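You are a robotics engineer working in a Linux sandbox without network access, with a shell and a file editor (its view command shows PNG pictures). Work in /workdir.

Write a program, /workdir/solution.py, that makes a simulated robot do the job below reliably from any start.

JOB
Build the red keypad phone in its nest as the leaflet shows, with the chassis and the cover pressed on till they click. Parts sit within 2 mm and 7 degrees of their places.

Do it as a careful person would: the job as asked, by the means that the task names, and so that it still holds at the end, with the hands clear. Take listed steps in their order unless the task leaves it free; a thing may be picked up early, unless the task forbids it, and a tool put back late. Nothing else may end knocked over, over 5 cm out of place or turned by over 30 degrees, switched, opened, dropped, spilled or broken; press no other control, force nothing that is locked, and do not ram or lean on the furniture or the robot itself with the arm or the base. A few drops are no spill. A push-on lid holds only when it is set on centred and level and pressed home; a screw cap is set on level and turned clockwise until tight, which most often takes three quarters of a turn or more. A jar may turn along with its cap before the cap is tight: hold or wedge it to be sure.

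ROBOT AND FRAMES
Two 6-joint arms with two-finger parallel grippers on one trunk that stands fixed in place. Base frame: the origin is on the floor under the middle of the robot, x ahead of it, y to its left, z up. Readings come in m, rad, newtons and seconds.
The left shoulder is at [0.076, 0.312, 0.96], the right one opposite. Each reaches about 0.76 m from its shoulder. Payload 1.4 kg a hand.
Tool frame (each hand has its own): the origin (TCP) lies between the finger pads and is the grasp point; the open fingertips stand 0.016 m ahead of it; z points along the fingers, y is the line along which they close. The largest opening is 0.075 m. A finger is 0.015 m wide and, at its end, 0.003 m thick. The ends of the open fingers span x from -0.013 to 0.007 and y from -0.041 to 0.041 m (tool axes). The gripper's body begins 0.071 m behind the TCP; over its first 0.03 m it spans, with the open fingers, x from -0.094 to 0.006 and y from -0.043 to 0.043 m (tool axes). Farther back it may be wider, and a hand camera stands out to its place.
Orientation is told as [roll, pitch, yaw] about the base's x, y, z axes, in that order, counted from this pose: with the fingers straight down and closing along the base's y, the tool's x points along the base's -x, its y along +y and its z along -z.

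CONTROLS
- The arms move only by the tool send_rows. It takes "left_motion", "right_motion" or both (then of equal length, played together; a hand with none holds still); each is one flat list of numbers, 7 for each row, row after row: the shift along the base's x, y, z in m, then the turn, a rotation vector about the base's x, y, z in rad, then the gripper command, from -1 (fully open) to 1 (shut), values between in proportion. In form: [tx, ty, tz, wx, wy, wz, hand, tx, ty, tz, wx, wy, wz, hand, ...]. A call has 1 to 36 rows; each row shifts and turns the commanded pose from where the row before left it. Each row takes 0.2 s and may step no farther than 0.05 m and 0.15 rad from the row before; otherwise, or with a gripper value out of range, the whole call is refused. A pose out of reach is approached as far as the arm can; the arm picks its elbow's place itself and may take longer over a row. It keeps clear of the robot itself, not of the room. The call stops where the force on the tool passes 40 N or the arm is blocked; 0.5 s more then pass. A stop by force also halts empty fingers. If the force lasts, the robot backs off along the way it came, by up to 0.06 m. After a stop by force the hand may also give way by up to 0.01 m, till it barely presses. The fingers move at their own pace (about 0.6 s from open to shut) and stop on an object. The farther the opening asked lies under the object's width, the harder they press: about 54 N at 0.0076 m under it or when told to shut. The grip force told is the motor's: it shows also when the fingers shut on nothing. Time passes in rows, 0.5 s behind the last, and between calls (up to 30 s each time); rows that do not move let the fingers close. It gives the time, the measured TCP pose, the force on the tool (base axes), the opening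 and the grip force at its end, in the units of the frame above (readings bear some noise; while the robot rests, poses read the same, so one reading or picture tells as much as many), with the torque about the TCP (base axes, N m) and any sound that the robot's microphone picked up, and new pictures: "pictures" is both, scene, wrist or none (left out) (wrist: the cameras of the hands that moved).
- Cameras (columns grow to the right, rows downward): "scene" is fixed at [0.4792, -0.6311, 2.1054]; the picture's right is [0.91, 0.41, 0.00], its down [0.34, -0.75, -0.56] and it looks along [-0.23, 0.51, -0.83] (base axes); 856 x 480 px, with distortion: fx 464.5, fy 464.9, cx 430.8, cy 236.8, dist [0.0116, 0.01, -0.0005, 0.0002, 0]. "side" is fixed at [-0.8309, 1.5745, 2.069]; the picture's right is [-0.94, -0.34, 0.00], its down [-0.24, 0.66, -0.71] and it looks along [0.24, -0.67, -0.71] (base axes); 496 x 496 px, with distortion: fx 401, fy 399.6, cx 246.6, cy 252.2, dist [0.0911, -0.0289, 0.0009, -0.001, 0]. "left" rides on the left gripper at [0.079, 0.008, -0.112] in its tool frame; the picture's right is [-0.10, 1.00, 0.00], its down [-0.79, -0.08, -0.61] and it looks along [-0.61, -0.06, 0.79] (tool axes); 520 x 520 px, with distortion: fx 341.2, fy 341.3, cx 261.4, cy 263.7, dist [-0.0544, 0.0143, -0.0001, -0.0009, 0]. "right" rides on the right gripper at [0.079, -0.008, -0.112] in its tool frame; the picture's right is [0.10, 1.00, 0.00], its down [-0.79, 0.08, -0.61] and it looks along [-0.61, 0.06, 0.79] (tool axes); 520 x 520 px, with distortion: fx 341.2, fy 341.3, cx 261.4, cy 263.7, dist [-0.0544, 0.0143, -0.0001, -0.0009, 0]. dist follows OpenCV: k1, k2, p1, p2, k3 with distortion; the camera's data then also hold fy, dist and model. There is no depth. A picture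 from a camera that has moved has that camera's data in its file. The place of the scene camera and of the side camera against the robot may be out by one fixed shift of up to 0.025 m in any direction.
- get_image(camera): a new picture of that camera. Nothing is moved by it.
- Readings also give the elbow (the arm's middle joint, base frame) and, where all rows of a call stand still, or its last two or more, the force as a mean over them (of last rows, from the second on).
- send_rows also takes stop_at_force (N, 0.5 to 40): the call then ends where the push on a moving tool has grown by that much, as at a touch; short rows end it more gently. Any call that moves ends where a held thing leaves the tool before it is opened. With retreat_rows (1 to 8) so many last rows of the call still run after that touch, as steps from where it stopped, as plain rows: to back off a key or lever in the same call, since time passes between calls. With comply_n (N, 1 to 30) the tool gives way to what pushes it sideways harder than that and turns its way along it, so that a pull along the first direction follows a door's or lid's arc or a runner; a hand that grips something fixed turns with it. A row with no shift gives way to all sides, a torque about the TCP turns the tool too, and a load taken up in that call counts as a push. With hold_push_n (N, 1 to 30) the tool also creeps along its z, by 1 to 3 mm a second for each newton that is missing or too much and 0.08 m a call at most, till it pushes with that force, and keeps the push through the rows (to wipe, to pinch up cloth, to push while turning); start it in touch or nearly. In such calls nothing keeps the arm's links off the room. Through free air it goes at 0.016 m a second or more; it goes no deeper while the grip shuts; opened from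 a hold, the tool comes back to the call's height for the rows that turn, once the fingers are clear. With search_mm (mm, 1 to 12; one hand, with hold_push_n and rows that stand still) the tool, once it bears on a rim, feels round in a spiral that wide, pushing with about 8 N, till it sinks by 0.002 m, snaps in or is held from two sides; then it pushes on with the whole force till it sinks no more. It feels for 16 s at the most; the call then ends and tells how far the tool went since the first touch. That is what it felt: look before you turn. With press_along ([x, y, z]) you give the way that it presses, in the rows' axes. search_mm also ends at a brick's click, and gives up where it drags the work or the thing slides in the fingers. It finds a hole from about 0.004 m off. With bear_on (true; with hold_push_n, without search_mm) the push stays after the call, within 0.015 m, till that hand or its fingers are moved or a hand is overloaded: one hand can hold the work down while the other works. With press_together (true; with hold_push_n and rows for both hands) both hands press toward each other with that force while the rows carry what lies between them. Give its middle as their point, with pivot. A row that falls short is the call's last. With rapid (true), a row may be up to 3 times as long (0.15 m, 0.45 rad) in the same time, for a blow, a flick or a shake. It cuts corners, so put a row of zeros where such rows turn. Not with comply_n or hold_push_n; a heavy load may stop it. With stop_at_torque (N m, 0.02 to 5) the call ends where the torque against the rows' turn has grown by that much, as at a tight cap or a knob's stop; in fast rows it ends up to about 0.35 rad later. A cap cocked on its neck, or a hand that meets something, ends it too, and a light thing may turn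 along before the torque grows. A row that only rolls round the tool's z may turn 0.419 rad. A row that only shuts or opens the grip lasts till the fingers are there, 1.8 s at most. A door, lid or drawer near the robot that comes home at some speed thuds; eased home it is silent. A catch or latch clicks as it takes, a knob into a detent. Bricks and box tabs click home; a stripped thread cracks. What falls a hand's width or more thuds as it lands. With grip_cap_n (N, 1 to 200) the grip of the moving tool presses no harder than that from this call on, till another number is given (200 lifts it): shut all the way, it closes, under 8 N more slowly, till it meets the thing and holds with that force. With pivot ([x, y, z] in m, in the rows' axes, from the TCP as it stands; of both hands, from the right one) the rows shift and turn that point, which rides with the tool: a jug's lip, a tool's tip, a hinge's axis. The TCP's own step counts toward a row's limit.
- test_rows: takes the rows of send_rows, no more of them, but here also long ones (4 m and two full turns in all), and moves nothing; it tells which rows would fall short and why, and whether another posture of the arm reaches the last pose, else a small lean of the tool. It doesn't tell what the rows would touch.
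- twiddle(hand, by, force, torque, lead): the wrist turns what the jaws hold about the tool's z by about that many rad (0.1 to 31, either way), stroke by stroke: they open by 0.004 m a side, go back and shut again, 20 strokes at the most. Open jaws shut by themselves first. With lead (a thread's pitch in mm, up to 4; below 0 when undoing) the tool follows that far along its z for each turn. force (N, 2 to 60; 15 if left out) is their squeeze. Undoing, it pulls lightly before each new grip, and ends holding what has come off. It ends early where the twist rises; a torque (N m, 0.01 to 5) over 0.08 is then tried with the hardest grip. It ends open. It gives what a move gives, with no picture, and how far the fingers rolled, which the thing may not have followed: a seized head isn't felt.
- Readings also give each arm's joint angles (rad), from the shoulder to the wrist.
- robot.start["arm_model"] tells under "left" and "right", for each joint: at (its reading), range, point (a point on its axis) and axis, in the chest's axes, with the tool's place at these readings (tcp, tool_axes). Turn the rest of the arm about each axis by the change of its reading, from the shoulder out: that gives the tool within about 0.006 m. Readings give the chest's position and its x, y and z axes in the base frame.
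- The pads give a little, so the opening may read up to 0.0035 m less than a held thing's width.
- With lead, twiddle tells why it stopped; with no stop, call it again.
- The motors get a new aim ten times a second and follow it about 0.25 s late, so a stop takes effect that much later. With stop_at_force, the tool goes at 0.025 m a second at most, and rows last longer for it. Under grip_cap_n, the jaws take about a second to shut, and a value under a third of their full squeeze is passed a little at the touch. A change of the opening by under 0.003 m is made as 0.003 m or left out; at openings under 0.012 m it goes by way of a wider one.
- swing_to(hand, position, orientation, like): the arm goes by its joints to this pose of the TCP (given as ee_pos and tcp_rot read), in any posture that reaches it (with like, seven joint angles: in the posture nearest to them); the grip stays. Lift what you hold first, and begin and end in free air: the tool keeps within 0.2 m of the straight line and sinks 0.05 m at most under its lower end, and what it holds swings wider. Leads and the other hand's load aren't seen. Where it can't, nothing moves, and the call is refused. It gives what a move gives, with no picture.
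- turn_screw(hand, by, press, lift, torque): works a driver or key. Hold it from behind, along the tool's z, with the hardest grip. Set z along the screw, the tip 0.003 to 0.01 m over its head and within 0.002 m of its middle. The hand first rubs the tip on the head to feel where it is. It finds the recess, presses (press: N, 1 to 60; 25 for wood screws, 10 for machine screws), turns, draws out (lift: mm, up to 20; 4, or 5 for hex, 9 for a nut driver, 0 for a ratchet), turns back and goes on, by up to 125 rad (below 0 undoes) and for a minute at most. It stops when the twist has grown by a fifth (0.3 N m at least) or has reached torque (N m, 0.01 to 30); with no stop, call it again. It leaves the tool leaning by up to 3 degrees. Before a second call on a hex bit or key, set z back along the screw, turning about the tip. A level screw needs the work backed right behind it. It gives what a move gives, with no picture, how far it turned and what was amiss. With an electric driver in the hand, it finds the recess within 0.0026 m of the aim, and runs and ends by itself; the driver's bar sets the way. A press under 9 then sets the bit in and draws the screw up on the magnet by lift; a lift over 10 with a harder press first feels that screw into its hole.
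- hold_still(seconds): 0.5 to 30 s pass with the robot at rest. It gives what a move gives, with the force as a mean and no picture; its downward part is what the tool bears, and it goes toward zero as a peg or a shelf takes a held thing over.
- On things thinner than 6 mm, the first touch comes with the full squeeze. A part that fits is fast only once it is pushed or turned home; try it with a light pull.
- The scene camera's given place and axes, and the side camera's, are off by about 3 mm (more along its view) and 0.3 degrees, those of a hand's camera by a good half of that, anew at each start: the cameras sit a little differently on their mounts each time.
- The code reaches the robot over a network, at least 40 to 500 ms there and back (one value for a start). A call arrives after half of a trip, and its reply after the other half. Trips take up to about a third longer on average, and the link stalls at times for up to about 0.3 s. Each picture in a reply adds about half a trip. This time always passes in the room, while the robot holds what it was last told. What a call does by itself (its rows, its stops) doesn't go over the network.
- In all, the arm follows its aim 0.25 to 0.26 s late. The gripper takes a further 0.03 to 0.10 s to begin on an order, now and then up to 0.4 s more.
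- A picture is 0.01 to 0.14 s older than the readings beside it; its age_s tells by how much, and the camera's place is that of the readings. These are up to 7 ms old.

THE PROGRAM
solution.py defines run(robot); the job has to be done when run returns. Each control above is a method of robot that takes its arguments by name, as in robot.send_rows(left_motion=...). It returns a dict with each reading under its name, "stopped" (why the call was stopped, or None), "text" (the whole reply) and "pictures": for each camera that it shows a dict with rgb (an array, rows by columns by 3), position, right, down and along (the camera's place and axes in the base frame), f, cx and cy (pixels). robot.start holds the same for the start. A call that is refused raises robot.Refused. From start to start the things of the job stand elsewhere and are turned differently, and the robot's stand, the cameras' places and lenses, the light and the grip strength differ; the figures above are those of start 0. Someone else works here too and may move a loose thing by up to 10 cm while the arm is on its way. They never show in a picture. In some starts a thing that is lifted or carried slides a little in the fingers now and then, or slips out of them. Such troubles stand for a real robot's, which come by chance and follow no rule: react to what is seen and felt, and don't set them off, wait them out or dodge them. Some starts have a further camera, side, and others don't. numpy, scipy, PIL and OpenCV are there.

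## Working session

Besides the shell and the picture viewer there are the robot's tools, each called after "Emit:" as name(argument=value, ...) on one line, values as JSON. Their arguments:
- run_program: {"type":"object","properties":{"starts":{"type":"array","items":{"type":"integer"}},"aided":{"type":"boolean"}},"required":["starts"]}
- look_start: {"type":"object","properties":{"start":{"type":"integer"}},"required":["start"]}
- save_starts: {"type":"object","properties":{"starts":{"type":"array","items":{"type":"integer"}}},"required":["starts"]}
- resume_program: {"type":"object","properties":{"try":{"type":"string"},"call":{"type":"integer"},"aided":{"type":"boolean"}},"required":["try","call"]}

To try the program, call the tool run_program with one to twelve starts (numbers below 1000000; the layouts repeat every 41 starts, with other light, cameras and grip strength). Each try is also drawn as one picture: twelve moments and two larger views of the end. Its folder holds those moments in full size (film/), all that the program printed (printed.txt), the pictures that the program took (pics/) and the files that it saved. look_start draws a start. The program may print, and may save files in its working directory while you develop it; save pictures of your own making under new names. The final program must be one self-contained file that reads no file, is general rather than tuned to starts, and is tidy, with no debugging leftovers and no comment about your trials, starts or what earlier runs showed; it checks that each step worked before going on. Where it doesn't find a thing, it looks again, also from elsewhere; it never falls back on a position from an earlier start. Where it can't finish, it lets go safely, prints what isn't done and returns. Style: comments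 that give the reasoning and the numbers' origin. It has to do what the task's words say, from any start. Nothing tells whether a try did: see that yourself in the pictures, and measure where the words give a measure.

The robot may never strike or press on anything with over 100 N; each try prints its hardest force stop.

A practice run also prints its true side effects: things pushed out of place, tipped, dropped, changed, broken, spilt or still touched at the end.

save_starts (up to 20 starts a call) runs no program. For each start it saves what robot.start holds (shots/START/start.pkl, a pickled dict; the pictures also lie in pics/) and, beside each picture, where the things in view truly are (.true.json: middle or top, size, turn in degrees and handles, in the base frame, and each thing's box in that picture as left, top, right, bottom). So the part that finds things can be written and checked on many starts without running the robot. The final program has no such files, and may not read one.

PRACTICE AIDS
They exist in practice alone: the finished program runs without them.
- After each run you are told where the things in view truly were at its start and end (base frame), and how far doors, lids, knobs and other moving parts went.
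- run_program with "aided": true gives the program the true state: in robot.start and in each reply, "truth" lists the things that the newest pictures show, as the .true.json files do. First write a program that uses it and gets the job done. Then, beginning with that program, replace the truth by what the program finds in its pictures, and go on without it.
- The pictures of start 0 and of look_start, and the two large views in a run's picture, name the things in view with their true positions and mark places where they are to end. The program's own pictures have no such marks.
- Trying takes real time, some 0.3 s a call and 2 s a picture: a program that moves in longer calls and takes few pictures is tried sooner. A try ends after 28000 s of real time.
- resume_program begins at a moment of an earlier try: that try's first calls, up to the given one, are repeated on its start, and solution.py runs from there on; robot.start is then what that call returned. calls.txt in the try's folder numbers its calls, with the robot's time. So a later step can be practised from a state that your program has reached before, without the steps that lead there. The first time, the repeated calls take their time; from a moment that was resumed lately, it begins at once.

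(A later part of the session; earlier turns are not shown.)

```bash
cd /workdir && cat src/30_vision.py src/35_find.py
```

```text
# ------------------------------------------------------------------ seeing

SURE = (0, 0, 0, 0, 0, 0)


def tints(rgb):
    """Colours as log ratios of red and blue to green, which shade leaves alone, and log brightness."""
    logs = np.log(np.asarray(rgb, np.float32) + 12)
    return np.stack([logs[..., 0] - logs[..., 1], logs[..., 2] - logs[..., 1], logs.mean(-1)], -1)


def hues(rgb):
    """Tints with the brightness played down: a shadow can reverse its step at an edge, but not the hue's."""
    return tints(rgb) * np.float32([1, 1, 0.4])


class Thing:
    """A rigid thing: its shape, and its place in the frame of its host.

    The host is what carries it (a mat, the nest, the chassis, a hand), or None for what lies
    on the bench. Pictures may move the place away from the expected one as far as the doubt
    allows: the standard deviations of three shifts (mm) and three turns (degrees), in its own axes.
    """

    def __init__(self, name, shape, place, doubt=SURE, host=None):
        self.name, self.shape = name, shape
        self.put(place, doubt, host)

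    def put(self, place, doubt, host=None):
        self.place, self.expected, self.host = place, place, host
        self.doubt = np.array(doubt, float) * [MM, MM, MM, DEG, DEG, DEG]

    def lay(self, frame, doubt, host=None):
        """The same for a place in the base frame."""
        self.put(inverse(host.frame) @ frame if host else frame, doubt, host)

    def chain(self):
        return [self] + (self.host.chain() if self.host else [])

    @property
    def frame(self):
        return self.host.frame @ self.place if self.host else self.place


class View:
    """One picture of a hand's camera; the camera is a Thing riding on the hand."""

    def __init__(self, picture, camera, opening):
        self.camera, self.opening, self.cast = camera, opening, np.zeros(3)
        self.rgb = picture['rgb']
        self.size = np.array(self.rgb.shape[1::-1])
        self.focal = np.array([picture['f'], picture.get('fy', picture['f'])])
        self.centre = np.array([picture['cx'], picture['cy']])
        self.dist = np.array(picture.get('dist', np.zeros(5)), float)
        self.smooth = cv2.GaussianBlur(self.rgb.astype(np.float32), (0, 0), 0.6)
        self.free = self.free_of_hand()
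        # How much darker a pixel is than its surroundings, scaled to compare with the step at an edge.
        light = np.log(self.smooth.mean(2) + 12)
        self.darkness = 250 * (cv2.GaussianBlur(light, (0, 0), 2.5) - cv2.GaussianBlur(light, (0, 0), 0.9))

    def pin(self, thing):
        """Keep this view where it is against a thing, whatever the hand does next."""
        self.camera = Thing('eye', None, inverse(thing.frame) @ self.camera.frame, SURE, thing)
        return self

    def pixels(self, points):
        """Where points, given in the camera's axes, show in the picture."""
        depth = np.maximum(points[..., 2], 1e-3)
        x, y = np.clip(points[..., 0] / depth, -2, 2), np.clip(points[..., 1] / depth, -2, 2)
        k1, k2, p1, p2, k3 = self.dist
        r2 = x * x + y * y
        gain = 1 + r2 * (k1 + r2 * (k2 + r2 * k3))
        bent = np.stack([x * gain + 2 * p1 * x * y + p2 * (r2 + 2 * x * x),
                         y * gain + p1 * (r2 + 2 * y * y) + 2 * p2 * x * y], -1)
        return bent * self.focal + self.centre

    def project(self, points):
        return self.pixels(apply(inverse(self.camera.frame), points))

    def free_of_hand(self, margin=3):
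        """Mask of the pixels that neither fingers nor gripper body hide."""
        hidden = np.zeros(self.rgb.shape[:2], np.uint8)
        for side in (-1, 1):
            for piece in FINGER_PIECES:
                corners = finger_points(piece, side, self.opening)
                outline = self.pixels(apply(inverse(self.camera.place), corners))
                cv2.fillConvexPoly(hidden, cv2.convexHull(np.round(outline).astype(np.int32)), 1)
        hidden[int(self.centre[1] + BODY_BELOW * self.focal[1]):] = 1
        hidden[[0, -1]] = hidden[:, [0, -1]] = 1
        return cv2.dilate(hidden, np.ones((2 * margin + 1,) * 2, np.uint8)) == 0

    def shows(self, pixels):
        index = np.clip(np.round(pixels), 0, self.size - 1).astype(int)
        return self.free[index[..., 1], index[..., 0]]

    def colours(self, pixels):
        grid = pixels.astype(np.float32)
        return cv2.remap(self.smooth, grid[..., 0], grid[..., 1], cv2.INTER_CUBIC,
                         borderMode=cv2.BORDER_REPLICATE)


def cast(things, origin, rays):
    """Trace rays through the things' blocks: (length, colour, thing index) of the first hits."""
    length = np.where(rays[:, 2] < 0, (BENCH_Z - origin[2]) / np.minimum(rays[:, 2], -1e-6), 1e3)
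    colour = np.tile(np.array(BENCH, float), (len(rays), 1))
    owner = np.full(len(rays), -1)
    for number, thing in enumerate(things):
        shape, back = thing.shape, inverse(thing.frame)
        start = apply(back, origin)
        local = rays @ back[:3, :3].T
        rate = 1 / np.where(np.abs(local) < 1e-9, 1e-9, local)
        a, b = (shape.low.min(0) - start) * rate, (shape.high.max(0) - start) * rate
        near = np.nonzero(np.minimum(a, b).max(1) <= np.maximum(a, b).min(1))[0]
        if not len(near):
            continue
        low, high, middle, straight, radius, wall = (values[:len(shape.colour)] for values in (
            shape.low, shape.high, shape.middle, shape.straight, shape.radius, shape.wall))
        a, b = (low - start) * rate[near, None], (high - start) * rate[near, None]
        entries = np.minimum(a, b)
        entry, leave = entries.max(2), np.maximum(a, b).min(2)
        on_top = entries[..., 2] == entry
        # How far inside the rounded outline the ray is, on entering and on leaving a block.
        inside = []
        for way in (entry, leave):
            beyond = np.abs(start[:2] + way[..., None] * local[near, None, :2] - middle) - straight
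            outside = np.maximum(beyond, 0)
            inside.append(radius - np.hypot(outside[..., 0], outside[..., 1]) - np.minimum(beyond.max(2), 0))
        hits = (entry <= leave) & (entry > 0) & (np.maximum(*inside) > -1e-7)
        hollow = inside[0] > wall
        on_top = np.where(hollow, inside[1] > 1e-6, on_top)
        entry = np.where(hits, np.where(hollow, leave, entry), np.inf)
        block, rows = entry.argmin(1), np.arange(len(near))
        first = entry[rows, block] < length[near]
        rows, block, near = rows[first], block[first], near[first]
        length[near], owner[near] = entry[rows, block], number
        colour[near] = shape.colour[block] * np.where(on_top[rows, block], 1, SIDE_SHADE)[:, None]
    return length, colour, owner


class Edges:
    """The points of the things' edges that a view should show, with the colour step at each."""

    def __init__(self, view, things, tracked=None):
        self.view, self.things = view, things
        camera = view.camera.frame
        found = []
        for number, thing in enumerate(things):
            if tracked is not None and thing not in tracked:
                continue
            shape, to_camera = thing.shape, inverse(camera) @ thing.frame
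            points = apply(to_camera, shape.points)
            pixels = view.pixels(points)
            along = view.pixels(apply(to_camera, shape.points + shape.along * shape.spacing[:, None])) - pixels
            spacing = np.linalg.norm(along, axis=1) + 1e-9
            # About one point in 3.5 px: closer ones would only repeat each other.
            keep = (points[:, 2] > 0.03) & view.shows(pixels) & (shape.lot < spacing / (3.5 if shape.size[0] > 0.03 else 1.5))
            normal = along[keep, ::-1] / spacing[keep, None] * [-1, 1]
            found.append((np.full(keep.sum(), number), np.nonzero(keep)[0], points[keep], normal, shape.lines[keep]))
        owner, index, points, normal, lines = (np.concatenate(column) for column in zip(*found))
        across = np.array([-2.2, -0.7, 0.7, 2.2])
        rays = np.repeat((points / points[:, 2:])[:, None], 4, 1)
        rays[..., :2] += normal[:, None] * across[:, None] / view.focal
        depth, colour, hit = cast(things, camera[:3, 3], rays.reshape(-1, 3) @ camera[:3, :3].T)
        depth, colour, hit = depth.reshape(-1, 4), colour.reshape(-1, 4, 3), hit.reshape(-1, 4)
        steps = np.diff(hues(colour), axis=1)
        # The three steps' strengths, in brightness or in hue, on the scale of the colour values.
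        sizes = np.maximum(np.linalg.norm(np.diff(colour, axis=1), axis=2), 300 * np.linalg.norm(steps[..., :2], axis=2))
        strength, beside = sizes[:, 1], sizes[:, [0, 2]].max(1)
        seen = (hit[:, 1:3] == owner[:, None]).any(1) & (depth[:, 1:3].min(1) > points[:, 2] - 1.5 * MM)
        # A second edge right beside this one would pull it off its place.
        keep = seen & np.choose(lines + 1, [colour.max((1, 2)) < 180, (strength > 45) & (beside < 0.6 * strength),
                                            sizes.max(1) < 45])
        strength[lines != 0], beside[lines != 0] = 120, 0
        self.owner, self.index, self.normal = owner[keep], index[keep], normal[keep]
        self.lines = lines[keep]
        self.step = steps[keep, 1] / (np.linalg.norm(steps[keep, 1], axis=1, keepdims=True) + 1e-9)
        self.trust = np.minimum(strength[keep] / 120, 1) / (1 + 3 * beside[keep] / strength[keep])
        self.local = np.zeros((len(self.owner), 3))
        for number in np.unique(self.owner):
            mine = self.owner == number
            self.local[mine] = things[number].shape.points[self.index[mine]]
            self.trust[mine] *= things[number].shape.trust[self.index[mine]]

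    def in_camera(self):
        points, back = np.zeros_like(self.local), inverse(self.view.camera.frame)
        for number in np.unique(self.owner):
            mine = self.owner == number
            points[mine] = apply(back @ self.things[number].frame, self.local[mine])
        return points

    def search(self, reach):
        """Find each edge in the picture, up to reach pixels to either side."""
        pixels = self.view.pixels(self.in_camera())
        across = np.arange(-reach - 1, reach + 1.01, 0.5)
        line = pixels[:, None] + self.normal[:, None] * across[:, None]
        sideways = (self.normal[:, ::-1] * [1, -1])[:, None]
        profile = sum(self.view.colours(line + sideways * shift) for shift in (-1, 0, 1)) / 3
        size = np.linalg.norm(profile[:, 2:] - profile[:, :-2], axis=2)
        hue = hues(np.maximum(profile, 0))
        slope = cv2.blur(hue[:, 2:] - hue[:, :-2], (3, 1))
        match = (slope * self.step[:, None]).sum(2) / (np.linalg.norm(slope, axis=2) + 1e-6)
        score = size * np.clip(0.3 + match, 0, 1)
        grid = line[:, 1:-1].astype(np.float32)
        shade = cv2.remap(self.view.darkness, grid[..., 0], grid[..., 1], cv2.INTER_CUBIC) * self.lines[:, None]
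        score = np.where(self.lines[:, None], shade.clip(0), score)
        middle = score[:, 1:-1]
        peaks = (middle >= score[:, :-2]) & (middle > score[:, 2:]) & self.view.shows(line[:, 2:-2])
        ranked = np.sqrt(middle) * peaks * np.exp(-0.5 * (across[2:-2] / reach) ** 2)
        best, rows = ranked.argmax(1) + 1, np.arange(len(pixels))
        before, peak, after = score[rows, best - 1], score[rows, best], score[rows, best + 1]
        fine = np.clip(0.25 * (before - after) / np.minimum(before - 2 * peak + after, -1e-6), -0.5, 0.5)
        self.found = pixels + self.normal * (across[best + 1] + fine)[:, None]
        self.weight = self.trust * (ranked.max(1) > 0) * np.clip((peak - 4) / 16, 0, 1)

    def misses(self):
        return ((self.view.pixels(self.in_camera()) - self.found) * self.normal).sum(1)

    def slopes(self, free):
        """How each miss changes with a step of each of the free things."""
        camera, points = self.view.camera, self.in_camera()
        push = np.c_[self.normal * self.view.focal, np.zeros(len(points))] / points[:, 2:]
        push[:, 2] = -(push[:, :2] * points[:, :2]).sum(1) / points[:, 2]
        columns = []
        for thing in free:
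            moved = np.array([thing in other.chain() for other in self.things], float)[self.owner]
            moved -= thing in camera.chain()
            to_thing = inverse(thing.frame) @ camera.frame
            local_push = push @ to_thing[:3, :3].T * moved[:, None]
            columns += [local_push, np.cross(apply(to_thing, points), local_push)]
        return np.hstack(columns)

    def agreement(self, thing=None, within=1.0):
        """(share, number) of the expected edge points that the picture has where they should be."""
        mine = np.ones(len(self.owner), bool) if thing is None else self.owner == self.things.index(thing)
        good = (np.abs(self.misses()) < within) & (self.weight > 0.25 * self.trust) & mine
        return self.trust[good].sum() / max(self.trust[mine].sum(), 1e-6), int(good.sum())


def fit_views(views, things, free, reaches, tracked=None, blur=1.0):
    """Move the free things, within their doubt, till the edges lie on those of the pictures.

    Neighbouring points err together, so each counts as if it were good to blur pixels only.
    """
    firmness = np.concatenate([1 / np.maximum(thing.doubt, 1e-7) ** 2 for thing in free])
    for number, reach in enumerate(reaches):
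        if number == 0 or reaches[number - 1] > 3:
            found = [edges for edges in (Edges(view, things, tracked) for view in views) if len(edges.owner) >= 8]
        if not found:
            break
        for edges in found:
            edges.search(reach)
        for scale in (reach / 2, reach / 3, reach / 4):
            misses, slopes, weight = (np.concatenate(column) for column in zip(
                *[(edges.misses(), edges.slopes(free), edges.weight) for edges in found]))
            weight = weight / (1 + (misses / scale) ** 2) ** 2 / (blur * max(1, reach / 3)) ** 2
            off = np.concatenate([step_between(thing.expected, thing.place) for thing in free])
            normal = slopes.T @ (slopes * weight[:, None]) + np.diag(firmness)
            steps = -np.linalg.solve(normal, slopes.T @ (weight * misses) + firmness * off)
            for thing, step in zip(free, steps.reshape(-1, 6)):
                thing.place = nudged(thing.place, step)
    return found


def fit(view, things, free, reaches, tracked=None):
    """The same for one picture: its edges, or None if it should show too few."""
    found = fit_views([view], things, free, reaches, tracked)
    return found[0] if found else None


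def likeness(edges, points, pick, blur):
    """How well the picture bears out the picked edge points, for each set of places in the camera's axes."""
    view = edges.view
    blurred = cv2.GaussianBlur(hues(view.smooth), (0, 0), blur)
    slope = np.dstack([cv2.Sobel(blurred, -1, 1, 0), cv2.Sobel(blurred, -1, 0, 1)]) / 8
    slope *= view.free[..., None] / (np.linalg.norm(slope, axis=2, keepdims=True) + 0.035 / blur)
    shades = [cv2.GaussianBlur((sign * view.darkness).clip(0), (0, 0), 0.7 * blur) for sign in (1, -1)]
    slope = np.dstack([slope, *(view.free * shade / (shade + 10) for shade in shades)])
    lines = edges.lines[pick, None]
    wanted = np.c_[(edges.normal[pick, :, None] * edges.step[pick, None]).reshape(-1, 6) * (lines == 0), lines == [1, -1]]
    wanted = wanted.astype(np.float32)
    scores = []
    for batch in np.array_split(points, 1 + len(points) // 500):
        index = np.clip(np.round(view.pixels(batch)), 0, view.size - 1).astype(int)
        scores.append(np.maximum(np.einsum('tpc,pc->tp', slope[index[..., 1], index[..., 0]], wanted), 0).mean(1))
    return np.concatenate(scores)


def strongest(edges, count):
    """A spread of the most trusted edge points."""
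    return np.argsort(-edges.trust * (1 + np.cos(np.arange(len(edges.trust)) * 2.4)))[:count]


def camera_turns(view, things, span, tracked=None, count=3):
    """The turns of the camera, up to span about each axis, that best lay the edges on the picture."""
    edges = Edges(view, things, tracked)
    if len(edges.owner) < 8:
        return []
    pick = strongest(edges, 220)
    # 0.8 degrees are 5 px, the width of the blurred edges; a roll moves them half as far.
    tilts, rolls = (np.arange(-round(span / step), round(span / step) + 1) * step
                    for step in (0.8 * DEG, 1.6 * DEG))
    turns = np.stack(np.meshgrid(tilts, tilts, rolls), -1).reshape(-1, 3)
    scores = likeness(edges, edges.in_camera()[pick].astype(np.float32) @ turn(turns).astype(np.float32), pick, 2.5)
    best = []
    while len(best) < count and scores.max() > 0:
        best.append(turns[scores.argmax()])
        scores[np.linalg.norm((turns - best[-1]) * [1, 1, 0.5], axis=1) < 1.7 * DEG] = 0
    return best


def slide_to_fit(views, things, part, sag=0.0):
    """Try the part at all shifts and turns in its own plane, up to three times its doubt, and lower by up to sag."""
    # Steps of about a pixel at the part's rim.
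    pace = np.array([0.4 * MM, 0.4 * MM, 0.8 * MM, 0.8 * MM / np.hypot(*part.shape.size[:2])])
    doubt = np.maximum(part.doubt[[0, 1, 2, 5]], pace / 3)
    counts = np.minimum(np.round(3 * doubt / pace), [12, 12, 0, 6])
    ranges = [np.arange(-count - more, count + 1) for count, more in zip(counts, [0, 0, round(sag / pace[2]), 0])]
    steps = np.stack(np.meshgrid(*ranges), -1).reshape(-1, 4) * pace
    scores = np.full(len(steps), 1e-9)
    for view in views:
        edges = Edges(view, things, [part])
        if len(edges.owner) >= 4:
            pick = strongest(edges, 120)
            moved = edges.local[pick] @ turn(steps[:, 3:] * [0, 0, -1]) + steps[:, None, :3]
            scores += likeness(edges, apply(inverse(view.camera.frame) @ part.frame, moved).astype(np.float32), pick, 0.7)
    part.place = part.place @ flat_pose(*steps[(scores * (1 - 0.01 * ((steps / doubt) ** 2).sum(1))).argmax()])


# ----------------------------------------------------------------- finding

def colour_cast(views):
    """What a camera adds to the tints, judged by the bench, which fills most of a view from above."""
    seen = np.concatenate([tints(view.smooth[view.free][::7]) for view in views]) - tints(BENCH)
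    cast_now = np.zeros(3)
    for width in (0.25, 0.15, 0.08):
        cast_now = np.median(seen[np.abs(seen - cast_now)[:, :2].max(1) < width], 0)
    return cast_now


def unlikeness(seen, colour):
    """0 for the same colour, 1 for another one. Glare pales strong colours, shadows darken all."""
    wanted = tints(colour)
    off = seen - wanted
    spread = 0.09 + 0.3 * np.hypot(wanted[..., 0], wanted[..., 1])
    return 1 - np.exp(-0.5 * ((off[..., :2] ** 2).sum(-1) / spread ** 2 + (off[..., 2] / 0.55) ** 2))


def top_grid(part, count, share=1.0):
    """A grid of points over this share of a part's top, in its own frame."""
    steps = np.linspace(-share / 2, share / 2, count)
    x, y = np.meshgrid(steps * part.shape.size[0], steps * part.shape.size[1])
    return np.c_[x.ravel(), y.ravel(), np.full(count * count, part.shape.high[0, 2])]


def resemblance(view, things, part):
    """How far (0 to 1) the picture has the part's colours rather than those of what is behind it."""
    spots, eye = apply(part.frame, top_grid(part, 15, 0.85)), view.camera.frame[:3, 3]
    _, colours, owner = cast(things, eye, spots - eye)
    behind = hues(cast([thing for thing in things if thing is not part], eye, spots - eye)[1])
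    pixels = view.project(spots)
    seen = hues(view.colours(pixels[None]).clip(0))[0] - view.cast * [1, 1, 0.4]
    # 0 at the colour behind, 1 at the part's; a spot counts by how much these two differ.
    step = hues(colours) - behind
    weight = (step ** 2).sum(1) + 1e-9
    share = np.clip(((seen - behind) * step).sum(1) / weight, 0, 1)
    weight = np.minimum(weight, 0.1) * (owner == things.index(part)) * view.shows(pixels)
    return (share * weight).sum() / (weight.sum() + 0.05)


def heights(things, points):
    """The height of the topmost surface over each point of the bench."""
    above = np.r_[points[:, :2].mean(0), 50]
    rays = np.c_[points[:, :2], np.full(len(points), BENCH_Z)] - above
    return above[2] + rays[:, 2] * cast(things, above, rays)[0]


def rested(things, part, frame):
    """How the part lies when it is let down on the things at this frame's x, y and turn."""
    level = flat_pose(*frame[:2, 3], 0, yaw_of(frame))
    grid = top_grid(part, 15, 0.95) * [1, 1, 0]
    # Its underside is the plane that is lowest at its middle of all those that clear the things.
    z, *slope = linprog([1, 0, 0], -np.c_[np.ones(len(grid)), grid[:, :2]], -heights(things, apply(level, grid)),
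                        bounds=[(None, None), (-1, 1), (-1, 1)]).x
    return level @ pose(turn(np.arctan([slope[1], -slope[0], 0])), [0, 0, z])


def sightings(view, group, others, area, cell, count=3):
    """Likely places (score, frame) of group[0], with what it carries, in the area (x0, x1, y0, y1).

    The picture is laid flat on the level of the thing's top, and the thing's colours as seen
    from above are slid over it at every turn. A cell counts as far as it looks more like the
    thing than like the grounds; a band round the thing counts against it if it looks alike too.
    """
    thing = group[0]
    frame, size = thing.frame, thing.shape.size
    radius = np.hypot(*size[:2]) / 2 + 3 * cell
    half = int(radius / cell)
    xs, ys = (np.arange(low - half * cell, high + half * cell, cell) for low, high in (area[:2], area[2:]))
    level = frame[2, 3] + thing.shape.high[0, 2]
    grid = np.stack(np.broadcast_arrays(xs[:, None], ys, level), -1)
    pixels, eye = view.project(grid), view.camera.frame[:3, 3]
    seen, shown = tints(view.colours(pixels)) - view.cast, view.shows(pixels)
    behind = cast(others, eye, (grid - eye).reshape(-1, 3))[1].reshape(grid.shape)
    grounds = [behind, BENCH] + [BLUE] * bool(others and thing.name not in KITS)
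    ground = np.min([unlikeness(seen, colour) for colour in grounds], 0)

    steps = np.arange(-2 * half, 2 * half + 1) * cell / 2
    spots = apply(frame, np.stack(np.broadcast_arrays(steps[:, None], steps, size[2]), -1).reshape(-1, 3))
    above = frame[:3, 3] + [0, 0, 50]
    _, colours, owner = cast(group, above, spots - above)
    covered = (owner >= 0).reshape(len(steps), -1).astype(np.float32)
    palette, which, amount = np.unique(colours[owner >= 0], axis=0, return_inverse=True, return_counts=True)
    layers = []
    for number, colour in enumerate(palette):
        gain = (ground - unlikeness(seen, colour)) * shown
        if amount[number] >= 8:
            stencil = np.zeros(len(owner), np.float32)
            stencil[np.nonzero(owner >= 0)[0][which.ravel() == number]] = 1
            # The small marks tell which way round the thing lies, so they count the more.
            layers.append((gain, stencil.reshape(covered.shape) * min(3, float(amount.max() / amount[number]) ** 0.5)))
        if number == amount.argmax():
            layers.append((-np.maximum(gain, 0), cv2.dilate(covered, np.ones((9, 9))) - covered))

    turn_step = min(15 * DEG, 1.5 * cell / radius)
    yaws = np.linspace(-np.pi, np.pi, 2 * int(np.pi / turn_step), endpoint=False)
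    best, best_yaw = -np.inf, 0
    for yaw in yaws:
        warp = cv2.getRotationMatrix2D((2 * half, 2 * half), yaw / DEG, 1)
        score = sum(cv2.matchTemplate(gain.astype(np.float32), cv2.blur(cv2.warpAffine(stencil, warp, covered.shape),
                                                                        (3, 3))[::2, ::2], cv2.TM_CCORR)
                    for gain, stencil in layers) / covered.sum() * 4
        best, best_yaw = np.maximum(best, score), np.where(score > best, yaw, best_yaw)
    found = []
    rows, columns = np.indices(best.shape)
    while len(found) < count and best.max() > 0.1:
        row, column = np.unravel_index(best.argmax(), best.shape)
        found.append((best.max(), flat_pose(xs[row + half], ys[column + half], frame[2, 3], best_yaw[row, column])))
        best[np.hypot(rows - row, columns - column) * cell < size[:2].min() / 2 + cell] = 0
    return found


def settle_camera(views):
    """Correct the camera's place on the hand by the outline of the open fingers in these views."""
    view, camera = views[0], views[0].camera
    # The dark fingers stay put while the ground changes, so the brightest picture shows them clean.
    bright = np.max([other.smooth.max(2) for other in views], 0)
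    corners = np.array([finger_points(FINGER_OUTLINE, side, view.opening) for side in (-1, 1)])
    spots = [(a, b, share) for a, b, count in ((0, 1, 5), (1, 2, 25), (3, 4, 20), (4, 5, 15), (0, 3, 2))
             for share in np.linspace(0.15, 0.8, count)]
    points = np.concatenate([[side[a] + (side[b] - side[a]) * share for a, b, share in spots] for side in corners])
    ahead = points + 1e-3 * np.concatenate([[side[b] - side[a] for a, b, _ in spots] for side in corners])
    inner = np.repeat([finger_points([(0, 2, -10)], side, view.opening)[0] for side in (-1, 1)], len(spots), 0)
    given, step = camera.place, np.zeros(6)
    firmness = np.repeat([1 / (1.5 * MM) ** 2, 1 / (0.17 * DEG) ** 2], 3)

    def shown(where, step):
        return view.pixels(apply(inverse(nudged(given, step)), where))

    for reach in (14, 10, 8, 6, 4, 3, 2, 2):
        pixels = shown(points, step)
        normal = (shown(ahead, step) - pixels)[:, ::-1] * [-1, 1]
        normal *= np.sign(((pixels - shown(inner, step)) * normal).sum(1, keepdims=True))
        normal /= np.linalg.norm(normal, axis=1, keepdims=True)
        across = np.arange(-reach, reach + 0.01, 0.25)
        grid = (pixels[:, None] + normal[:, None] * across[:, None]).astype(np.float32)
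        profile = cv2.remap(bright, grid[..., 0], grid[..., 1], cv2.INTER_CUBIC)
        rise = np.gradient(profile, axis=1) * (profile < 170)
        peak = np.maximum(rise - 0.7 * rise.max(1, keepdims=True), 0) + 1e-9
        peak *= np.abs(across - across[rise.argmax(1), None]) < 1.5
        misses = -(peak * across).sum(1) / peak.sum(1)
        weight = 4 * (rise.max(1) > 4) / (1 + (misses / (reach / 8 + 0.1)) ** 2)
        slopes = np.stack([((shown(points, step + 1e-5 * unit) - pixels) * normal).sum(1) / 1e-5 for unit in np.eye(6)], 1)
        step -= np.linalg.solve(slopes.T @ (slopes * weight[:, None]) + np.diag(firmness),
                                slopes.T @ (weight * misses) + firmness * step)
    camera.put(nudged(given, step), SURE, camera.host)
    for other in views:
        other.free = other.free_of_hand()
```

```bash
cd /workdir && ls tools runs | head -150; cat tools/rest.py; cat tools/lib.py; cat tools/ed.py
```

```text
runs:
004_start0
005_start0
006_start4
007_start11
008_start4
009_start0
009_start1
009_start10
009_start12
009_start2
009_start3
009_start33
009_start5
009_start6
009_start7
009_start8
009_start9
010_start7
011_start4
012_start4
013_start5
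014_start3
015_start4
016_start45
017_start45
017_start7
018_start4
018_start5
019_start4
020_start4
021_start45
021_start46
021_start7
022_start45
023_start45
024_start45
025_start45
026_start45
027_start45
028_start4
028_start45
028_start5
028_start7
029_start3
029_start45
029_start5
030_start45
031_start45
031_start5
032_start45
033_start45
034_start45
035_start45
036_start45
037_start45
038_start41
038_start43
038_start48
038_start49
038_start54
038_start57
039_start48
040_start102
040_start107
040_start112
040_start117
040_start121
040_start82
040_start83
040_start84
040_start89
040_start90
040_start95
040_start98
041_start126
041_start127
041_start128
042_start126
043_start126
043_start63
043_start74
043_start75
044_start75
045_start11
045_start3
045_start6
045_start63
045_start65
045_start73
045_start74
045_start75
045_start78
046_start11
046_start3
046_start6
046_start63
046_start73
046_start74
046_start75
046_start78
047_start104
047_start114
047_start115
047_start119
048_start129
048_start132
048_start133
048_start134
048_start135
048_start137
048_start138
048_start140
048_start141
048_start142
048_start144
048_start145
049_start133
050_start146
050_start147
050_start149
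050_start150
050_start151
050_start152
050_start154
050_start155
050_start156
050_start157
050_start159
050_start160
051_start121
051_start133
051_start144
051_start149
051_start151
051_start154
051_start156
051_start159
051_start160
051_start89
052_start121
052_start133
052_start144
052_start151
052_start156
052_start159
052_start160
052_start89

tools:
import re,glob,sys,numpy as np
rows=[]
for pre in sys.argv[1:]:
  for f in sorted(glob.glob(f'/workdir/runs/{pre}*/log.txt')):
    part=None; down=None; first=True
    for l in open(f):
        m=re.search(r'=== step \d+ (.*)',l)
        if m: part=m.group(1); down=None
        nums=lambda s:[float(x) for x in re.findall(r'-?\d+\.?\d*',s)]
        if '] down ' in l: down=(nums(l.split('down')[1].split(']')[0]), l.split('T[')[-1].strip(']\n')); first=True
        if '] rest ' in l and 'T[' in l:
            b=re.findall(r'\[([^\]]*)\]',l); miss=nums(b[1]); sc=nums(b[2]); T=nums(b[3]); lift=float(l.split('lift')[1].split()[0])
            rows.append((f.split('/')[-2],b[0].split('|')[1],part,miss,lift,sc,T,down,first)); first=False
bad=[r for r in rows if r[6][4]>=2]; good=[r for r in rows if r[6][4]<2]
def show(r): print(r[0][:3]+r[0][9:],r[1],r[2][:10].ljust(10),r[3],r[4],r[5],'t',r[6][4],r[6][2],'|',(r[7][0][:3],r[7][1].split()[2]) if r[7] and r[8] else '')
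print(len(bad),len(good))
for r in bad:
    if r[2]!='test card' and r[6][4]<80: show(r)
print('good, small margins')
for r in good:
    if r[5][0]-max(r[5][1:])<1.5 and r[2]!='test card': show(r)
import pickle,sys,glob,json,time; sys.path.insert(0,'/workdir/tools')
for f in sorted(glob.glob('/workdir/src/[1-8]*.py')): exec(compile(open(f).read(),f,'exec'))
np.set_printoptions(precision=2,suppress=True,linewidth=200)
def note(*a): pass
def record(*a): pass
def truths(s):
    T={}
    for f in glob.glob(f'/workdir/shots/{s%41}/pics/*.true.json'):
        for t in json.load(open(f))['things']: T[t['name']]=t
    return T
def draw(v,e,sc=2,crop=None):
    im=cv2.resize(v.rgb[...,::-1],None,fx=sc,fy=sc,interpolation=cv2.INTER_CUBIC)
    if e is not None:
        u=v.pixels(e.in_camera()); r=e.misses()
        for a,b,w,t in zip(u,r,e.weight,e.trust):
            c=(0,255,0) if abs(b)<1 and w>.25*t else ((255,0,255) if w>.25*t else (255,255,0))
            cv2.circle(im,tuple((((a+.5)*sc-.5)*8).astype(int)),4+sc*2,c,-1,cv2.LINE_AA,3)
    if crop: im=im[crop[1]*sc:crop[3]*sc,crop[0]*sc:crop[2]*sc]
    return np.ascontiguousarray(im[::-1,::-1])
def sheet(name,ims,n):
    ims=list(ims)
    while len(ims)%n: ims.append(ims[0]*0)
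    cv2.imwrite('/workdir/view/'+name,np.vstack([np.hstack(ims[i:i+n]) for i in range(0,len(ims),n)]))
def replies(run):
    out=[]
    with open(glob.glob(f'/workdir/runs/{run}*')[0]+'/replies.pkl','rb') as f:
        while True:
            try: out.append(pickle.load(f))
            except EOFError: return out
class Fake:
    def __init__(s,st): s.start=st
def fresh(run): return World(Fake(pickle.load(open(glob.glob(f'/workdir/runs/{run}*')[0]+'/start.pkl','rb'))))
_h={}; exec(open('/workdir/dev/hooks.py').read().replace('np.set_printoptions','#'),{**globals()},_h); load_state=_h['load_state']
def look_at(run,n,W=None):
    W=W or fresh(run); L=pickle.load(open(glob.glob(f'/workdir/runs/{run}*')[0]+f'/looks/{n:03d}.pkl','rb')); load_state(W,L['state'])
    arm=W.arms[L['side']]; pic=dict(L['pic']); pic['rgb']=cv2.imdecode(pic['rgb'],1)
    v=View(pic,arm.camera,L['opening']); v.cast=arm.cast; v.read=L['read']
    return W,arm,v,L
def truth(part): return ''
def sub(f,a,b,n=1):
    f='/workdir/'+f; s=open(f).read(); assert s.count(a)>=1,(f,a); open(f,'w').write(s.replace(a,b) if n==0 else s.replace(a,b,n))
def cut(f,a,b,new):
    f='/workdir/'+f; s=open(f).read(); i=s.index(a); j=s.index(b,i) if b else len(s); open(f,'w').write(s[:i]+new+s[j:])
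```

```bash
cd /workdir && grep -h -E "TROUBLE" runs/0{38,40,41,47,48,50}*/log.txt | sed -E 's/^\[[^]]*\] //; s/T\[.*//' | sort | uniq -c | sort -rn | head -30; echo; grep -E -A1 "left the tool" runs/0{38,40,41,47,48,50}*/log.txt | grep TROUBLE | cut -c1-150; echo; python tools/rest.py 048 050 | cut -c1-170 | grep -E "camera|^[0-9]+ [0-9]+$|good"
```

```text
     17 TROUBLE the fingers get no hold on the test card 
     13 TROUBLE the nest is not where it was 
     13 TROUBLE the chassis is not where it was 
      8 TROUBLE the microphone is not where it was 
      8 TROUBLE no hand reaches the test card 
      7 TROUBLE the test card is not where it was 
      5 TROUBLE the left mat is not where it was 
      4 TROUBLE the fingers get no hold on the camera 
      4 TROUBLE the face shell is not where it was 
      3 TROUBLE the right mat is not where it was 
      3 TROUBLE the earpiece is not where it was 
      3 TROUBLE no hand reaches the vibration motor 
      3 TROUBLE no hand reaches the earpiece 
      2 TROUBLE the main board is not where it was 
      2 TROUBLE the keypad is not where it was 
      2 TROUBLE the display is not where it was 
      2 TROUBLE the battery cover is not where it was 
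      1 TROUBLE the vibration motor is not where it was 
      1 TROUBLE the fingers get no hold on the vibration motor 
      1 TROUBLE the fingers get no hold on the small battery 
      1 TROUBLE the fingers get no hold on the chassis 
      1 TROUBLE the fingers get no hold on the battery cover 
      1 TROUBLE the camera is not where it was 
      1 TROUBLE it is out of reach 

runs/040_start102/log.txt-[20|10|93] TROUBLE the face shell is not where it was T[234 137 10 y-97 t0]
runs/040_start89/log.txt-[1003|225|1965] TROUBLE the test card is not where it was T[435 12 27 y-88 t8]
runs/040_start90/log.txt-[312|82|584] TROUBLE the main board is not where it was T[371 74 10 y-78 t0]
runs/040_start98/log.txt-[235|55|426] TROUBLE the keypad is not where it was T[447 60 12 y-91 t0]
runs/048_start129/log.txt-[211|61|415] TROUBLE the display is not where it was T[391 -69 12 y-90 t0]
runs/048_start133/log.txt-[207|51|383] TROUBLE the display is not where it was T[520 235 3 y-98 t13]
runs/050_start149/log.txt-[155|43|330] TROUBLE the keypad is not where it was T[438 37 30 y-90 t1]
runs/050_start149/log.txt-[220|65|492] TROUBLE the main board is not where it was T[473 93 2 y-82 t15]
runs/050_start149/log.txt-[276|82|618] TROUBLE the chassis is not where it was T[457 35 8 y-109 t10]
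runs/050_start149/log.txt-[974|221|2028] TROUBLE the battery cover is not where it was T[356 79 0 y-32 t10]
runs/050_start151/log.txt-[889|190|1810] TROUBLE the test card is not where it was T[584 -295 10 y-101 t0]
runs/050_start154/log.txt-[678|164|1274] TROUBLE the test card is not where it was T[431 98 19 y-90 t21]

47 427
048144 134 camera     [0.2, -0.2, 0.1, -0.4, 0.2, -1.3] 0.15 [6.4, 4.3, 4.0, 4.4, 5.8] t 11.0 19.0 | ([0.2, -0.2, 0.2], '21')
good, small margins
048132 130 camera     [-0.4, -0.0, -0.4, -0.8, -1.8, -0.4] -0.17 [7.6, 5.1, 5.2, 3.5, 6.3] t 0.0 19.0 | ([-0.2, 0.1, 0.4], '19')
048134 162 camera     [0.3, -0.3, 0.4, 0.2, 1.0, 1.5] 0.43 [7.6, 4.5, 5.0, 4.8, 6.9] t 0.0 19.0 | ([-0.2, 0.6, 1.0], '20')
048137 104 camera     [0.3, -0.3, 0.3, 0.0, 0.7, 1.2] 0.34 [7.6, 5.1, 3.6, 3.7, 7.0] t 0.0 19.0 | ([-0.5, 0.3, 1.3], '19')
048141 118 camera     [0.4, -0.4, 0.4, -0.1, 1.2, 1.0] 0.52 [7.7, 5.3, 5.7, 6.0, 6.4] t 0.0 19.0 | ([-0.1, 0.4, -0.2], '19')
050146 129 camera     [0.8, -0.4, 1.4, 0.1, -12.7, -0.1] 2.82 [4.6, 5.7, 4.6, 5.1, 5.2] t 0.0 19.0 | ([-0.4, -0.1, 1.7], '19')
050146 133 camera     [-0.1, -0.9, 1.6, -10.1, -0.6, 0.2] 2.76 [4.4, 5.5, 4.6, 5.2, 6.3] t 0.0 19.0 | 
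050146 137 camera     [0.8, -0.3, 1.4, 0.3, -12.2, -0.3] 2.77 [5.6, 6.2, 4.0, 5.1, 5.6] t 0.0 19.0 | 
050146 153 camera     [1.0, -0.5, 1.4, -0.6, -12.6, 0.6] 2.82 [5.6, 6.1, 3.6, 4.4, 5.8] t 0.0 19.0 | ([0.8, 1.4, 1.4], '20')
050146 157 camera     [1.1, -0.5, 1.3, -0.0, -12.7, 0.3] 2.66 [5.8, 6.0, 3.9, 5.3, 5.9] t 0.0 19.0 | 
050146 161 camera     [0.1, -1.2, 1.7, -10.8, -0.3, -0.6] 2.9 [5.7, 5.4, 4.0, 5.7, 5.9] t 0.0 19.0 | 
050146 197 camera     [-0.1, 0.1, 0.9, 13.1, -0.0, -0.2] 2.34 [4.2, 5.4, 3.9, 5.6, 5.5] t 0.0 19.0 | ([-0.3, 0.9, 0.5], '19')
050146 201 camera     [0.7, -0.7, 1.4, -0.2, -11.8, 0.4] 2.73 [6.4, 6.5, 3.8, 3.6, 5.9] t 0.0 19.0 | 
050146 205 camera     [0.9, -0.5, 1.2, -0.2, -12.8, -0.8] 2.65 [5.6, 5.8, 4.5, 3.8, 5.8] t 0.0 19.0 | 
050147 129 camera     [-1.0, -0.1, 0.1, -0.1, -0.8, -1.0] 0.18 [5.5, 4.7, 4.4, 3.9, 3.9] t 0.0 19.0 | ([-1.3, -1.1, 0.5], '21')
050149 155 camera     [0.1, 0.4, 0.2, -1.0, -0.5, -1.4] 0.32 [5.2, 4.4, 4.1, 4.6, 4.4] t 0.0 19.0 | ([-0.3, -0.4, 1.5], '19')
050150 187 camera     [0.5, 0.6, 0.2, -1.1, -0.6, -2.7] 0.29 [5.4, 2.9, 4.5, 5.2, 5.0] t 0.0 19.0 | ([0.4, 0.3, 0.4], '19')
050151 164 camera     [-0.0, -0.1, 0.7, 12.5, 0.2, -0.1] 2.12 [5.1, 3.6, 4.7, 5.4, 4.4] t 0.0 19.0 | ([-0.5, -0.1, 0.6], '20')
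050151 168 camera     [-0.9, -0.4, 0.2, 0.6, -0.2, 0.3] 0.2 [5.3, 4.0, 4.6, 4.1, 5.1] t 0.0 19.0 | 
050152 112 camera     [1.2, -0.0, 1.6, -0.9, -11.1, 1.2] 2.94 [6.6, 6.6, 5.0, 5.8, 6.6] t 0.0 19.0 | ([0.4, 0.1, 0.4], '19')
050152 116 camera     [0.6, -0.1, 0.6, 0.2, -0.3, 0.6] 0.61 [6.8, 6.2, 4.4, 5.7, 5.6] t 0.0 19.0 | 
050154 131 camera     [0.3, 0.7, -0.0, -0.8, 0.3, -0.7] 0.06 [5.2, 5.0, 4.5, 4.4, 5.2] t 0.0 19.0 | ([-0.3, -0.4, 1.4], '19')
050155 114 camera     [0.6, -0.2, 0.5, 1.0, 0.2, 0.3] 0.59 [6.9, 6.4, 3.1, 5.6, 6.6] t 0.0 19.0 | ([0.4, 0.2, 1.3], '19')
050156 132 camera     [0.8, 0.9, -0.3, -1.7, 0.3, -1.1] -0.13 [6.0, 3.8, 4.0, 4.9, 4.7] t 0.0 19.0 | ([0.8, 0.0, 1.6], '20')
050157 114 camera     [0.6, -0.2, 0.4, 0.6, 0.1, 1.4] 0.44 [7.1, 5.7, 4.4, 4.6, 5.0] t 0.0 19.0 | ([0.1, 0.3, 3.1], '20')
```

```bash
cd /workdir && for f in runs/0{48,50}*/log.txt; do echo "== $f"; awk '/=== step 12 /,/=== step 13 /' $f | grep -E '\] (grip|held|rest|ramp|TROUBLE)|hover' | awk '/hover/{h=$0;next} {if(h){print h;h=""} print}' | sed -E 's/slid \[[^]]*\]//; s/^\[[^]]*\] //' | cut -c1-140 | head -7; done 2>/dev/null | head -130
```

```text
== runs/048_start129/log.txt
grip right 180 0 direct
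held  [ 0.4 -0.4  2.5 -5.4  1.0  0.2] slant 2.43 (0.96 91) opening -0.65 12.80 T[457 -345 10 y-83 t6]
held  [-1.3 -0.3  1.4  5.7  1.3  0.6] slant 2.62 (0.96 89) opening -0.65 14.20 T[457 -346 10 y-80 t3]
hover [-0.0  0.1  8.3 -0.1  0.5 -0.1] [ 0.1 -0.1  0.1]  T[384 -87 28 y-88 t4]
rest  [ 0.2 -0.1 -0.2  0.1  1.4 -0.2] lift -0.06 [7.5 6.8 7.4 6.4 5.8] 0.81 T[385 -88 22 y-90 t0]
== runs/048_start132/log.txt
grip right 180 0 direct
held  [-0.4 -0.3  0.0  5.8  0.9  0.1] slant 2.59 (0.95 93) opening -0.65 13.00 T[511 -314 11 y-90 t5]
held  [ 0.3 -0.3  3.7 11.1  0.3  0.5] slant 4.87 (0.96 91) opening -1.15 13.40 T[512 -314 9 y-91 t12]
held  [-0.4 -0.3  0.5 -1.7  0.6  0.0] slant 0.74 (0.96 94) opening -0.65 14.70 T[510 -314 10 y-91 t2]
hover [-0.1 -0.3  6.5  0.0 -0.1  0.1] [-0.1  0.3 -0.2]  T[433 -38 28 y-90 t5]
rest  [-0.1 -0.7  0.6 -3.6 -1.7  0.3] lift 1.47 [8.2 8.0 7.1 7.5 8.3] 0.87 T[433 -38 22 y-90 t0]
ramp [ 0 -1] right [-0.4  0.8  0.1] T[433 -38 22 y-90 t0]
== runs/048_start133/log.txt
grip right 90 25 direct
held  [-0.1  1.1  1.0  1.1 -0.6  0.5] slant 0.28 (1 50) opening -0.90 14.80 T[598 -236 10 y-91 t4]
hover [-0.2 -0.2  8.2 -0.0  0.0 -0.4] [0.2 0.2 1.5]  T[488 62 28 y-90 t3]
rest  [-0.3  3.9  0.3  4.1 -0.5 -0.9] lift 1.17 [9.2 8.7 6.5 9.1 5.2] 0.82 T[488 62 22 y-90 t4]
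ramp [-1  0] left [ 0.3 -0.6  0.4] T[488 62 22 y-90 t4]
rest  [-0.0  3.6  0.4  4.2 -0.6 -1.3] lift 1.32 [8.5 8.5 6.3 8.3 3.8] 0.80 T[487 62 22 y-91 t4]
ramp [1 0] right [-0.4  0.9  0.4] T[487 62 22 y-91 t4]
== runs/048_start134/log.txt
grip right 180 0 direct
held  [-1.0 -0.2  0.5  3.9  1.0  0.1] slant 1.71 (0.9 89) opening -0.35 10.40 T[482 -285 10 y-89 t4]
hover [-0.3 -0.2  8.7 -0.3 -0.5 -0.2] [-0.4  0.2  1.7]  T[384 14 29 y-89 t2]
rest  [-1.4 -0.6  0.9 -2.8  2.6  0.8] lift 1.74 [8.3 8.2 8.3 8.2 8.4] 0.76 T[384 14 22 y-89 t6]
ramp [-1  0] left [-0.9 -0.8  0.6] T[384 14 22 y-89 t6]
rest  [-0.3 -0.4 -0.1  0.2 -2.5 -0.8] lift 0.23 [9.3 8.2 7.9 8.8 8.9] 0.80 T[384 12 22 y-90 t0]
== runs/048_start135/log.txt
== runs/048_start137/log.txt
grip right 180 0 direct
held  [-0.3 -0.1  1.5 -3.1  0.9  0.1] slant 1.48 (0.95 91) opening -0.75 14.00 T[526 -257 10 y-83 t5]
hover [-0.2  0.3  7.0  0.4 -0.4 -0.1] [-0.3 -0.2 -1.0]  T[384 12 28 y-90 t4]
rest  [-0.7  0.2 -0.1 -0.1 -2.6  0.3] lift 0.19 [9.2 8.5 7.9 8.0 7.8] 0.83 T[384 12 22 y-90 t0]
== runs/048_start138/log.txt
grip right 180 0 direct
held  [ 0.2 -0.3  0.7 -3.0  0.9 -0.1] slant 1.25 (0.96 93) opening -0.65 13.60 T[502 -264 10 y-91 t3]
hover [0.3 0.2 6.7 0.3 0.4 0.3] [ 0.4 -0.1 -0.4]  T[384 11 28 y-90 t2]
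rest  [-0.2 -0.9  0.3 -0.0  2.6  0.1] lift 0.60 [7.9 6.7 6.4 6.6 7.7] 0.81 T[384 12 22 y-90 t0]
== runs/048_start140/log.txt
== runs/048_start141/log.txt
grip right 180 0 direct
held  [-0.7 -0.2  1.9 -1.0  1.3  0.0] slant 0.41 (0.95 93) opening -0.35 12.20 T[501 -286 10 y-88 t2]
hover [ 0.1 -0.1  9.0 -0.0 -0.3  0.0] [0.0 0.1 1.1]  T[384 12 30 y-90 t3]
rest  [-0.3  0.0 -0.1  0.1 -1.3 -0.0] lift 0.04 [8.5 8.4 8.1 8.3 7.3] 0.78 T[384 12 22 y-90 t0]
== runs/048_start142/log.txt
grip right 180 0 direct
held  [-1.0 -0.2 -1.2  1.8  0.4  0.1] slant 0.83 (0.97 96) opening -0.45 11.40 T[527 -319 10 y-97 t1]
hover [ 0.3 -0.4  4.7 -0.6  2.4 -0.6] [ 0.9  0.2 -0.4]  T[434 -38 26 y-90 t3]
rest  [-0.6 -0.3  0.0  0.2 -2.5 -0.3] lift 0.34 [9.0 8.2 8.4 7.0 8.1] 0.87 T[434 -38 22 y-90 t0]
== runs/048_start144/log.txt
grip right 90 15 direct
held  [ 0.1  2.0  1.0  2.1  0.1 -0.3] slant 0.57 (1 61) opening -0.80 10.20 T[578 -196 10 y-81 t1]
hover [ 0.0 -0.2  7.0  0.3  0.2 -0.0] [ 0.2 -0.1  0.9]  T[434 62 28 y-89 t4]
rest  [ 0.0 -0.2 -0.1 -0.4 -1.0 -0.1] lift 0.06 [9.4 8.8 8.5 8.9 8.2] 0.94 T[434 62 22 y-89 t0]
== runs/048_start145/log.txt
== runs/050_start146/log.txt
== runs/050_start147/log.txt
grip right 180 5 direct
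held  [ 0.0 -0.2  1.6 -1.1  1.4  0.2] slant 0.46 (0.99 95) opening -0.55 13.90 T[482 -229 10 y-96 t2]
hover [-0.3 -0.4  7.0 -0.4 -0.7 -0.5] [-0.5  0.3 -0.0]  T[384 62 28 y-90 t5]
rest  [-0.6 -0.2 -0.2 -0.1 -0.8 -0.3] lift -0.11 [9.3 8.9 6.6 8.2 8.6] 0.94 T[384 62 22 y-90 t0]
== runs/050_start149/log.txt
grip right 180 15 direct
held  [ 1.1 -0.5  0.5 -4.5  1.4 -0.1] slant 1.85 (1 88) opening -0.55 13.60 T[488 -219 11 y-104 t4]
hover [-0.1 -0.0  5.2  0.1 -0.2  0.3] [-0.1  0.0  0.4]  T[434 62 27 y-90 t4]
rest  [-0.1 -0.1 -0.1 -0.1 -0.1 -0.5] lift -0.12 [9.2 7.6 7.9 8.7 7.3] 0.94 T[434 62 22 y-91 t0]
== runs/050_start150/log.txt
grip right 180 15 direct
held  [ 1.7 -0.3 -0.9 -0.6  1.5 -0.2] slant 0.32 (1 95) opening -0.55 13.10 T[523 -190 10 y-87 t0]
hover [ 0.5 -0.3  2.4  0.7 -0.1  0.2] [ 0.5  0.5 -2.0]  T[384 112 24 y-90 t5]
rest  [-0.3  0.3 -0.2  0.7 -0.5 -0.9] lift -0.09 [9.2 8.2 6.8 7.9 6.4] 0.91 T[384 113 22 y-90 t0]
== runs/050_start151/log.txt
grip right 90 15 direct
held  [ 0.2 -0.2 -0.8  0.7 -0.5 -0.3] slant 0.15 (1 73) opening -1.00 13.40 T[584 -295 10 y-101 t1]
TROUBLE the test card is not where it was T[584 -295 10 y-101 t0]
grip right 180 25 direct
held  [-1.2 -0.3 -0.1 -0.0  0.2 -0.1] slant 0.10 (0.99 84) opening -0.75 14.30 T[584 -295 10 y-102 t2]
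hover [-0.4 -0.1  5.4  0.1 -1.7  0.0] [-0.8  0.2  0.1]  T[434 13 28 y-91 t5]
rest  [-0.3 -0.1 -0.1  0.0 -1.4 -1.3] lift 0.01 [9.3 8.5 7.2 8.2 7.5] 0.93 T[434 13 22 y-91 t0]
== runs/050_start152/log.txt
grip right 180 0 direct
held  [-0.0 -0.3  1.7 -8.6  0.8  0.1] slant 3.82 (0.96 91) opening -1.05 13.10 T[475 -317 9 y-91 t9]
held  [-0.1 -0.3  2.7 -9.4  0.9 -0.2] slant 4.05 (0.96 92) opening -1.05 13.70 T[474 -317 10 y-91 t10]
held  [ 0.4 -0.3 -0.1  1.4  0.5 -0.1] slant 0.60 (0.96 93) opening -0.75 14.20 T[475 -317 11 y-91 t2]
hover [-0.4  0.2  6.2  0.4  0.8  0.3] [-0.2 -0.2 -0.2]  T[385 -38 28 y-90 t3]
rest  [-0.7  0.0 -0.3  0.5 -0.5  0.1] lift -0.19 [9.0 8.8 8.2 8.8 7.7] 0.95 T[385 -38 22 y-90 t0]
== runs/050_start154/log.txt
grip right 180 25 direct
held  [ 0.6 -0.4  3.0 -6.1  1.7  0.1] slant 2.60 (0.99 83) opening -1.05 11.60 T[523 -199 10 y-92 t6]
held  [ 2.1 -0.3  1.2 -5.2  1.3  0.1] slant 2.24 (0.99 83) opening -1.05 13.80 T[524 -199 11 y-92 t5]
TROUBLE the test card is not where it was T[431 98 19 y-90 t21]
grip left 0 0 direct
TROUBLE the fingers get no hold on the test card T[429 94 19 y-89 t0]
grip left 0 5 direct
== runs/050_start155/log.txt
grip right 180 0 direct
held  [-0.9 -0.1  1.2  0.2  1.1  0.1] slant 0.05 (0.99 97) opening -0.35 12.80 T[489 -302 10 y-89 t1]
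hover [-0.2 -0.1  7.1 -0.3 -0.5  0.1] [-0.3 -0.0 -0.0]  T[384 -38 28 y-90 t4]
rest  [-0.6  0.0 -0.2 -0.2 -0.8 -0.2] lift -0.16 [9.1 6.2 7.5 8.2 7.8] 0.93 T[384 -38 22 y-90 t0]
== runs/050_start156/log.txt
grip right 90 15 direct
held  [  0.2  -0.2   1.2   0.5 -16.2   0.1] slant 4.34 (0.92 63) opening -1.80 13.00 T[584 -273 9 y-90 t17]
held  [ 1.1 -0.2  0.2 -0.2  1.5  1.0] slant 0.36 (0.18 9) opening -2.80 5.40 T[584 -268 9 y-92 t83]
TROUBLE the test card is not where it was T[584 -265 3 y-90 t40]
grip right 90 20 direct
TROUBLE the fingers get no hold on the test card T[585 -268 3 y-90 t39]
grip right 90 25 direct
== runs/050_start157/log.txt
grip right 180 0 direct
held  [-0.7 -0.2  3.0  0.3  1.2  0.3] slant 0.02 (0.96 92) opening -0.45 14.80 T[477 -263 11 y-88 t0]
held  [ 1.0  1.7 -0.6 -4.5  0.6  0.1] slant 1.95 (0.98 93) opening -3.65 0.00 T[479 -263 10 y-89 t5]
held  [ 0.6 -0.2  0.3  0.9  0.8 -0.3] slant 0.48 (0.96 95) opening -0.65 14.10 T[481 -263 10 y-89 t0]
hover [ 0.4 -0.4  5.8  0.0 -0.6 -0.1] [ 0.2  0.4 -0.6]  T[384 11 27 y-90 t4]
rest  [-0.4 -0.1 -0.2  0.1 -0.3  0.9] lift -0.15 [9.5 8.3 6.8 8.0 7.5] 0.94 T[384 12 22 y-89 t0]
== runs/050_start159/log.txt
== runs/050_start160/log.txt
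```

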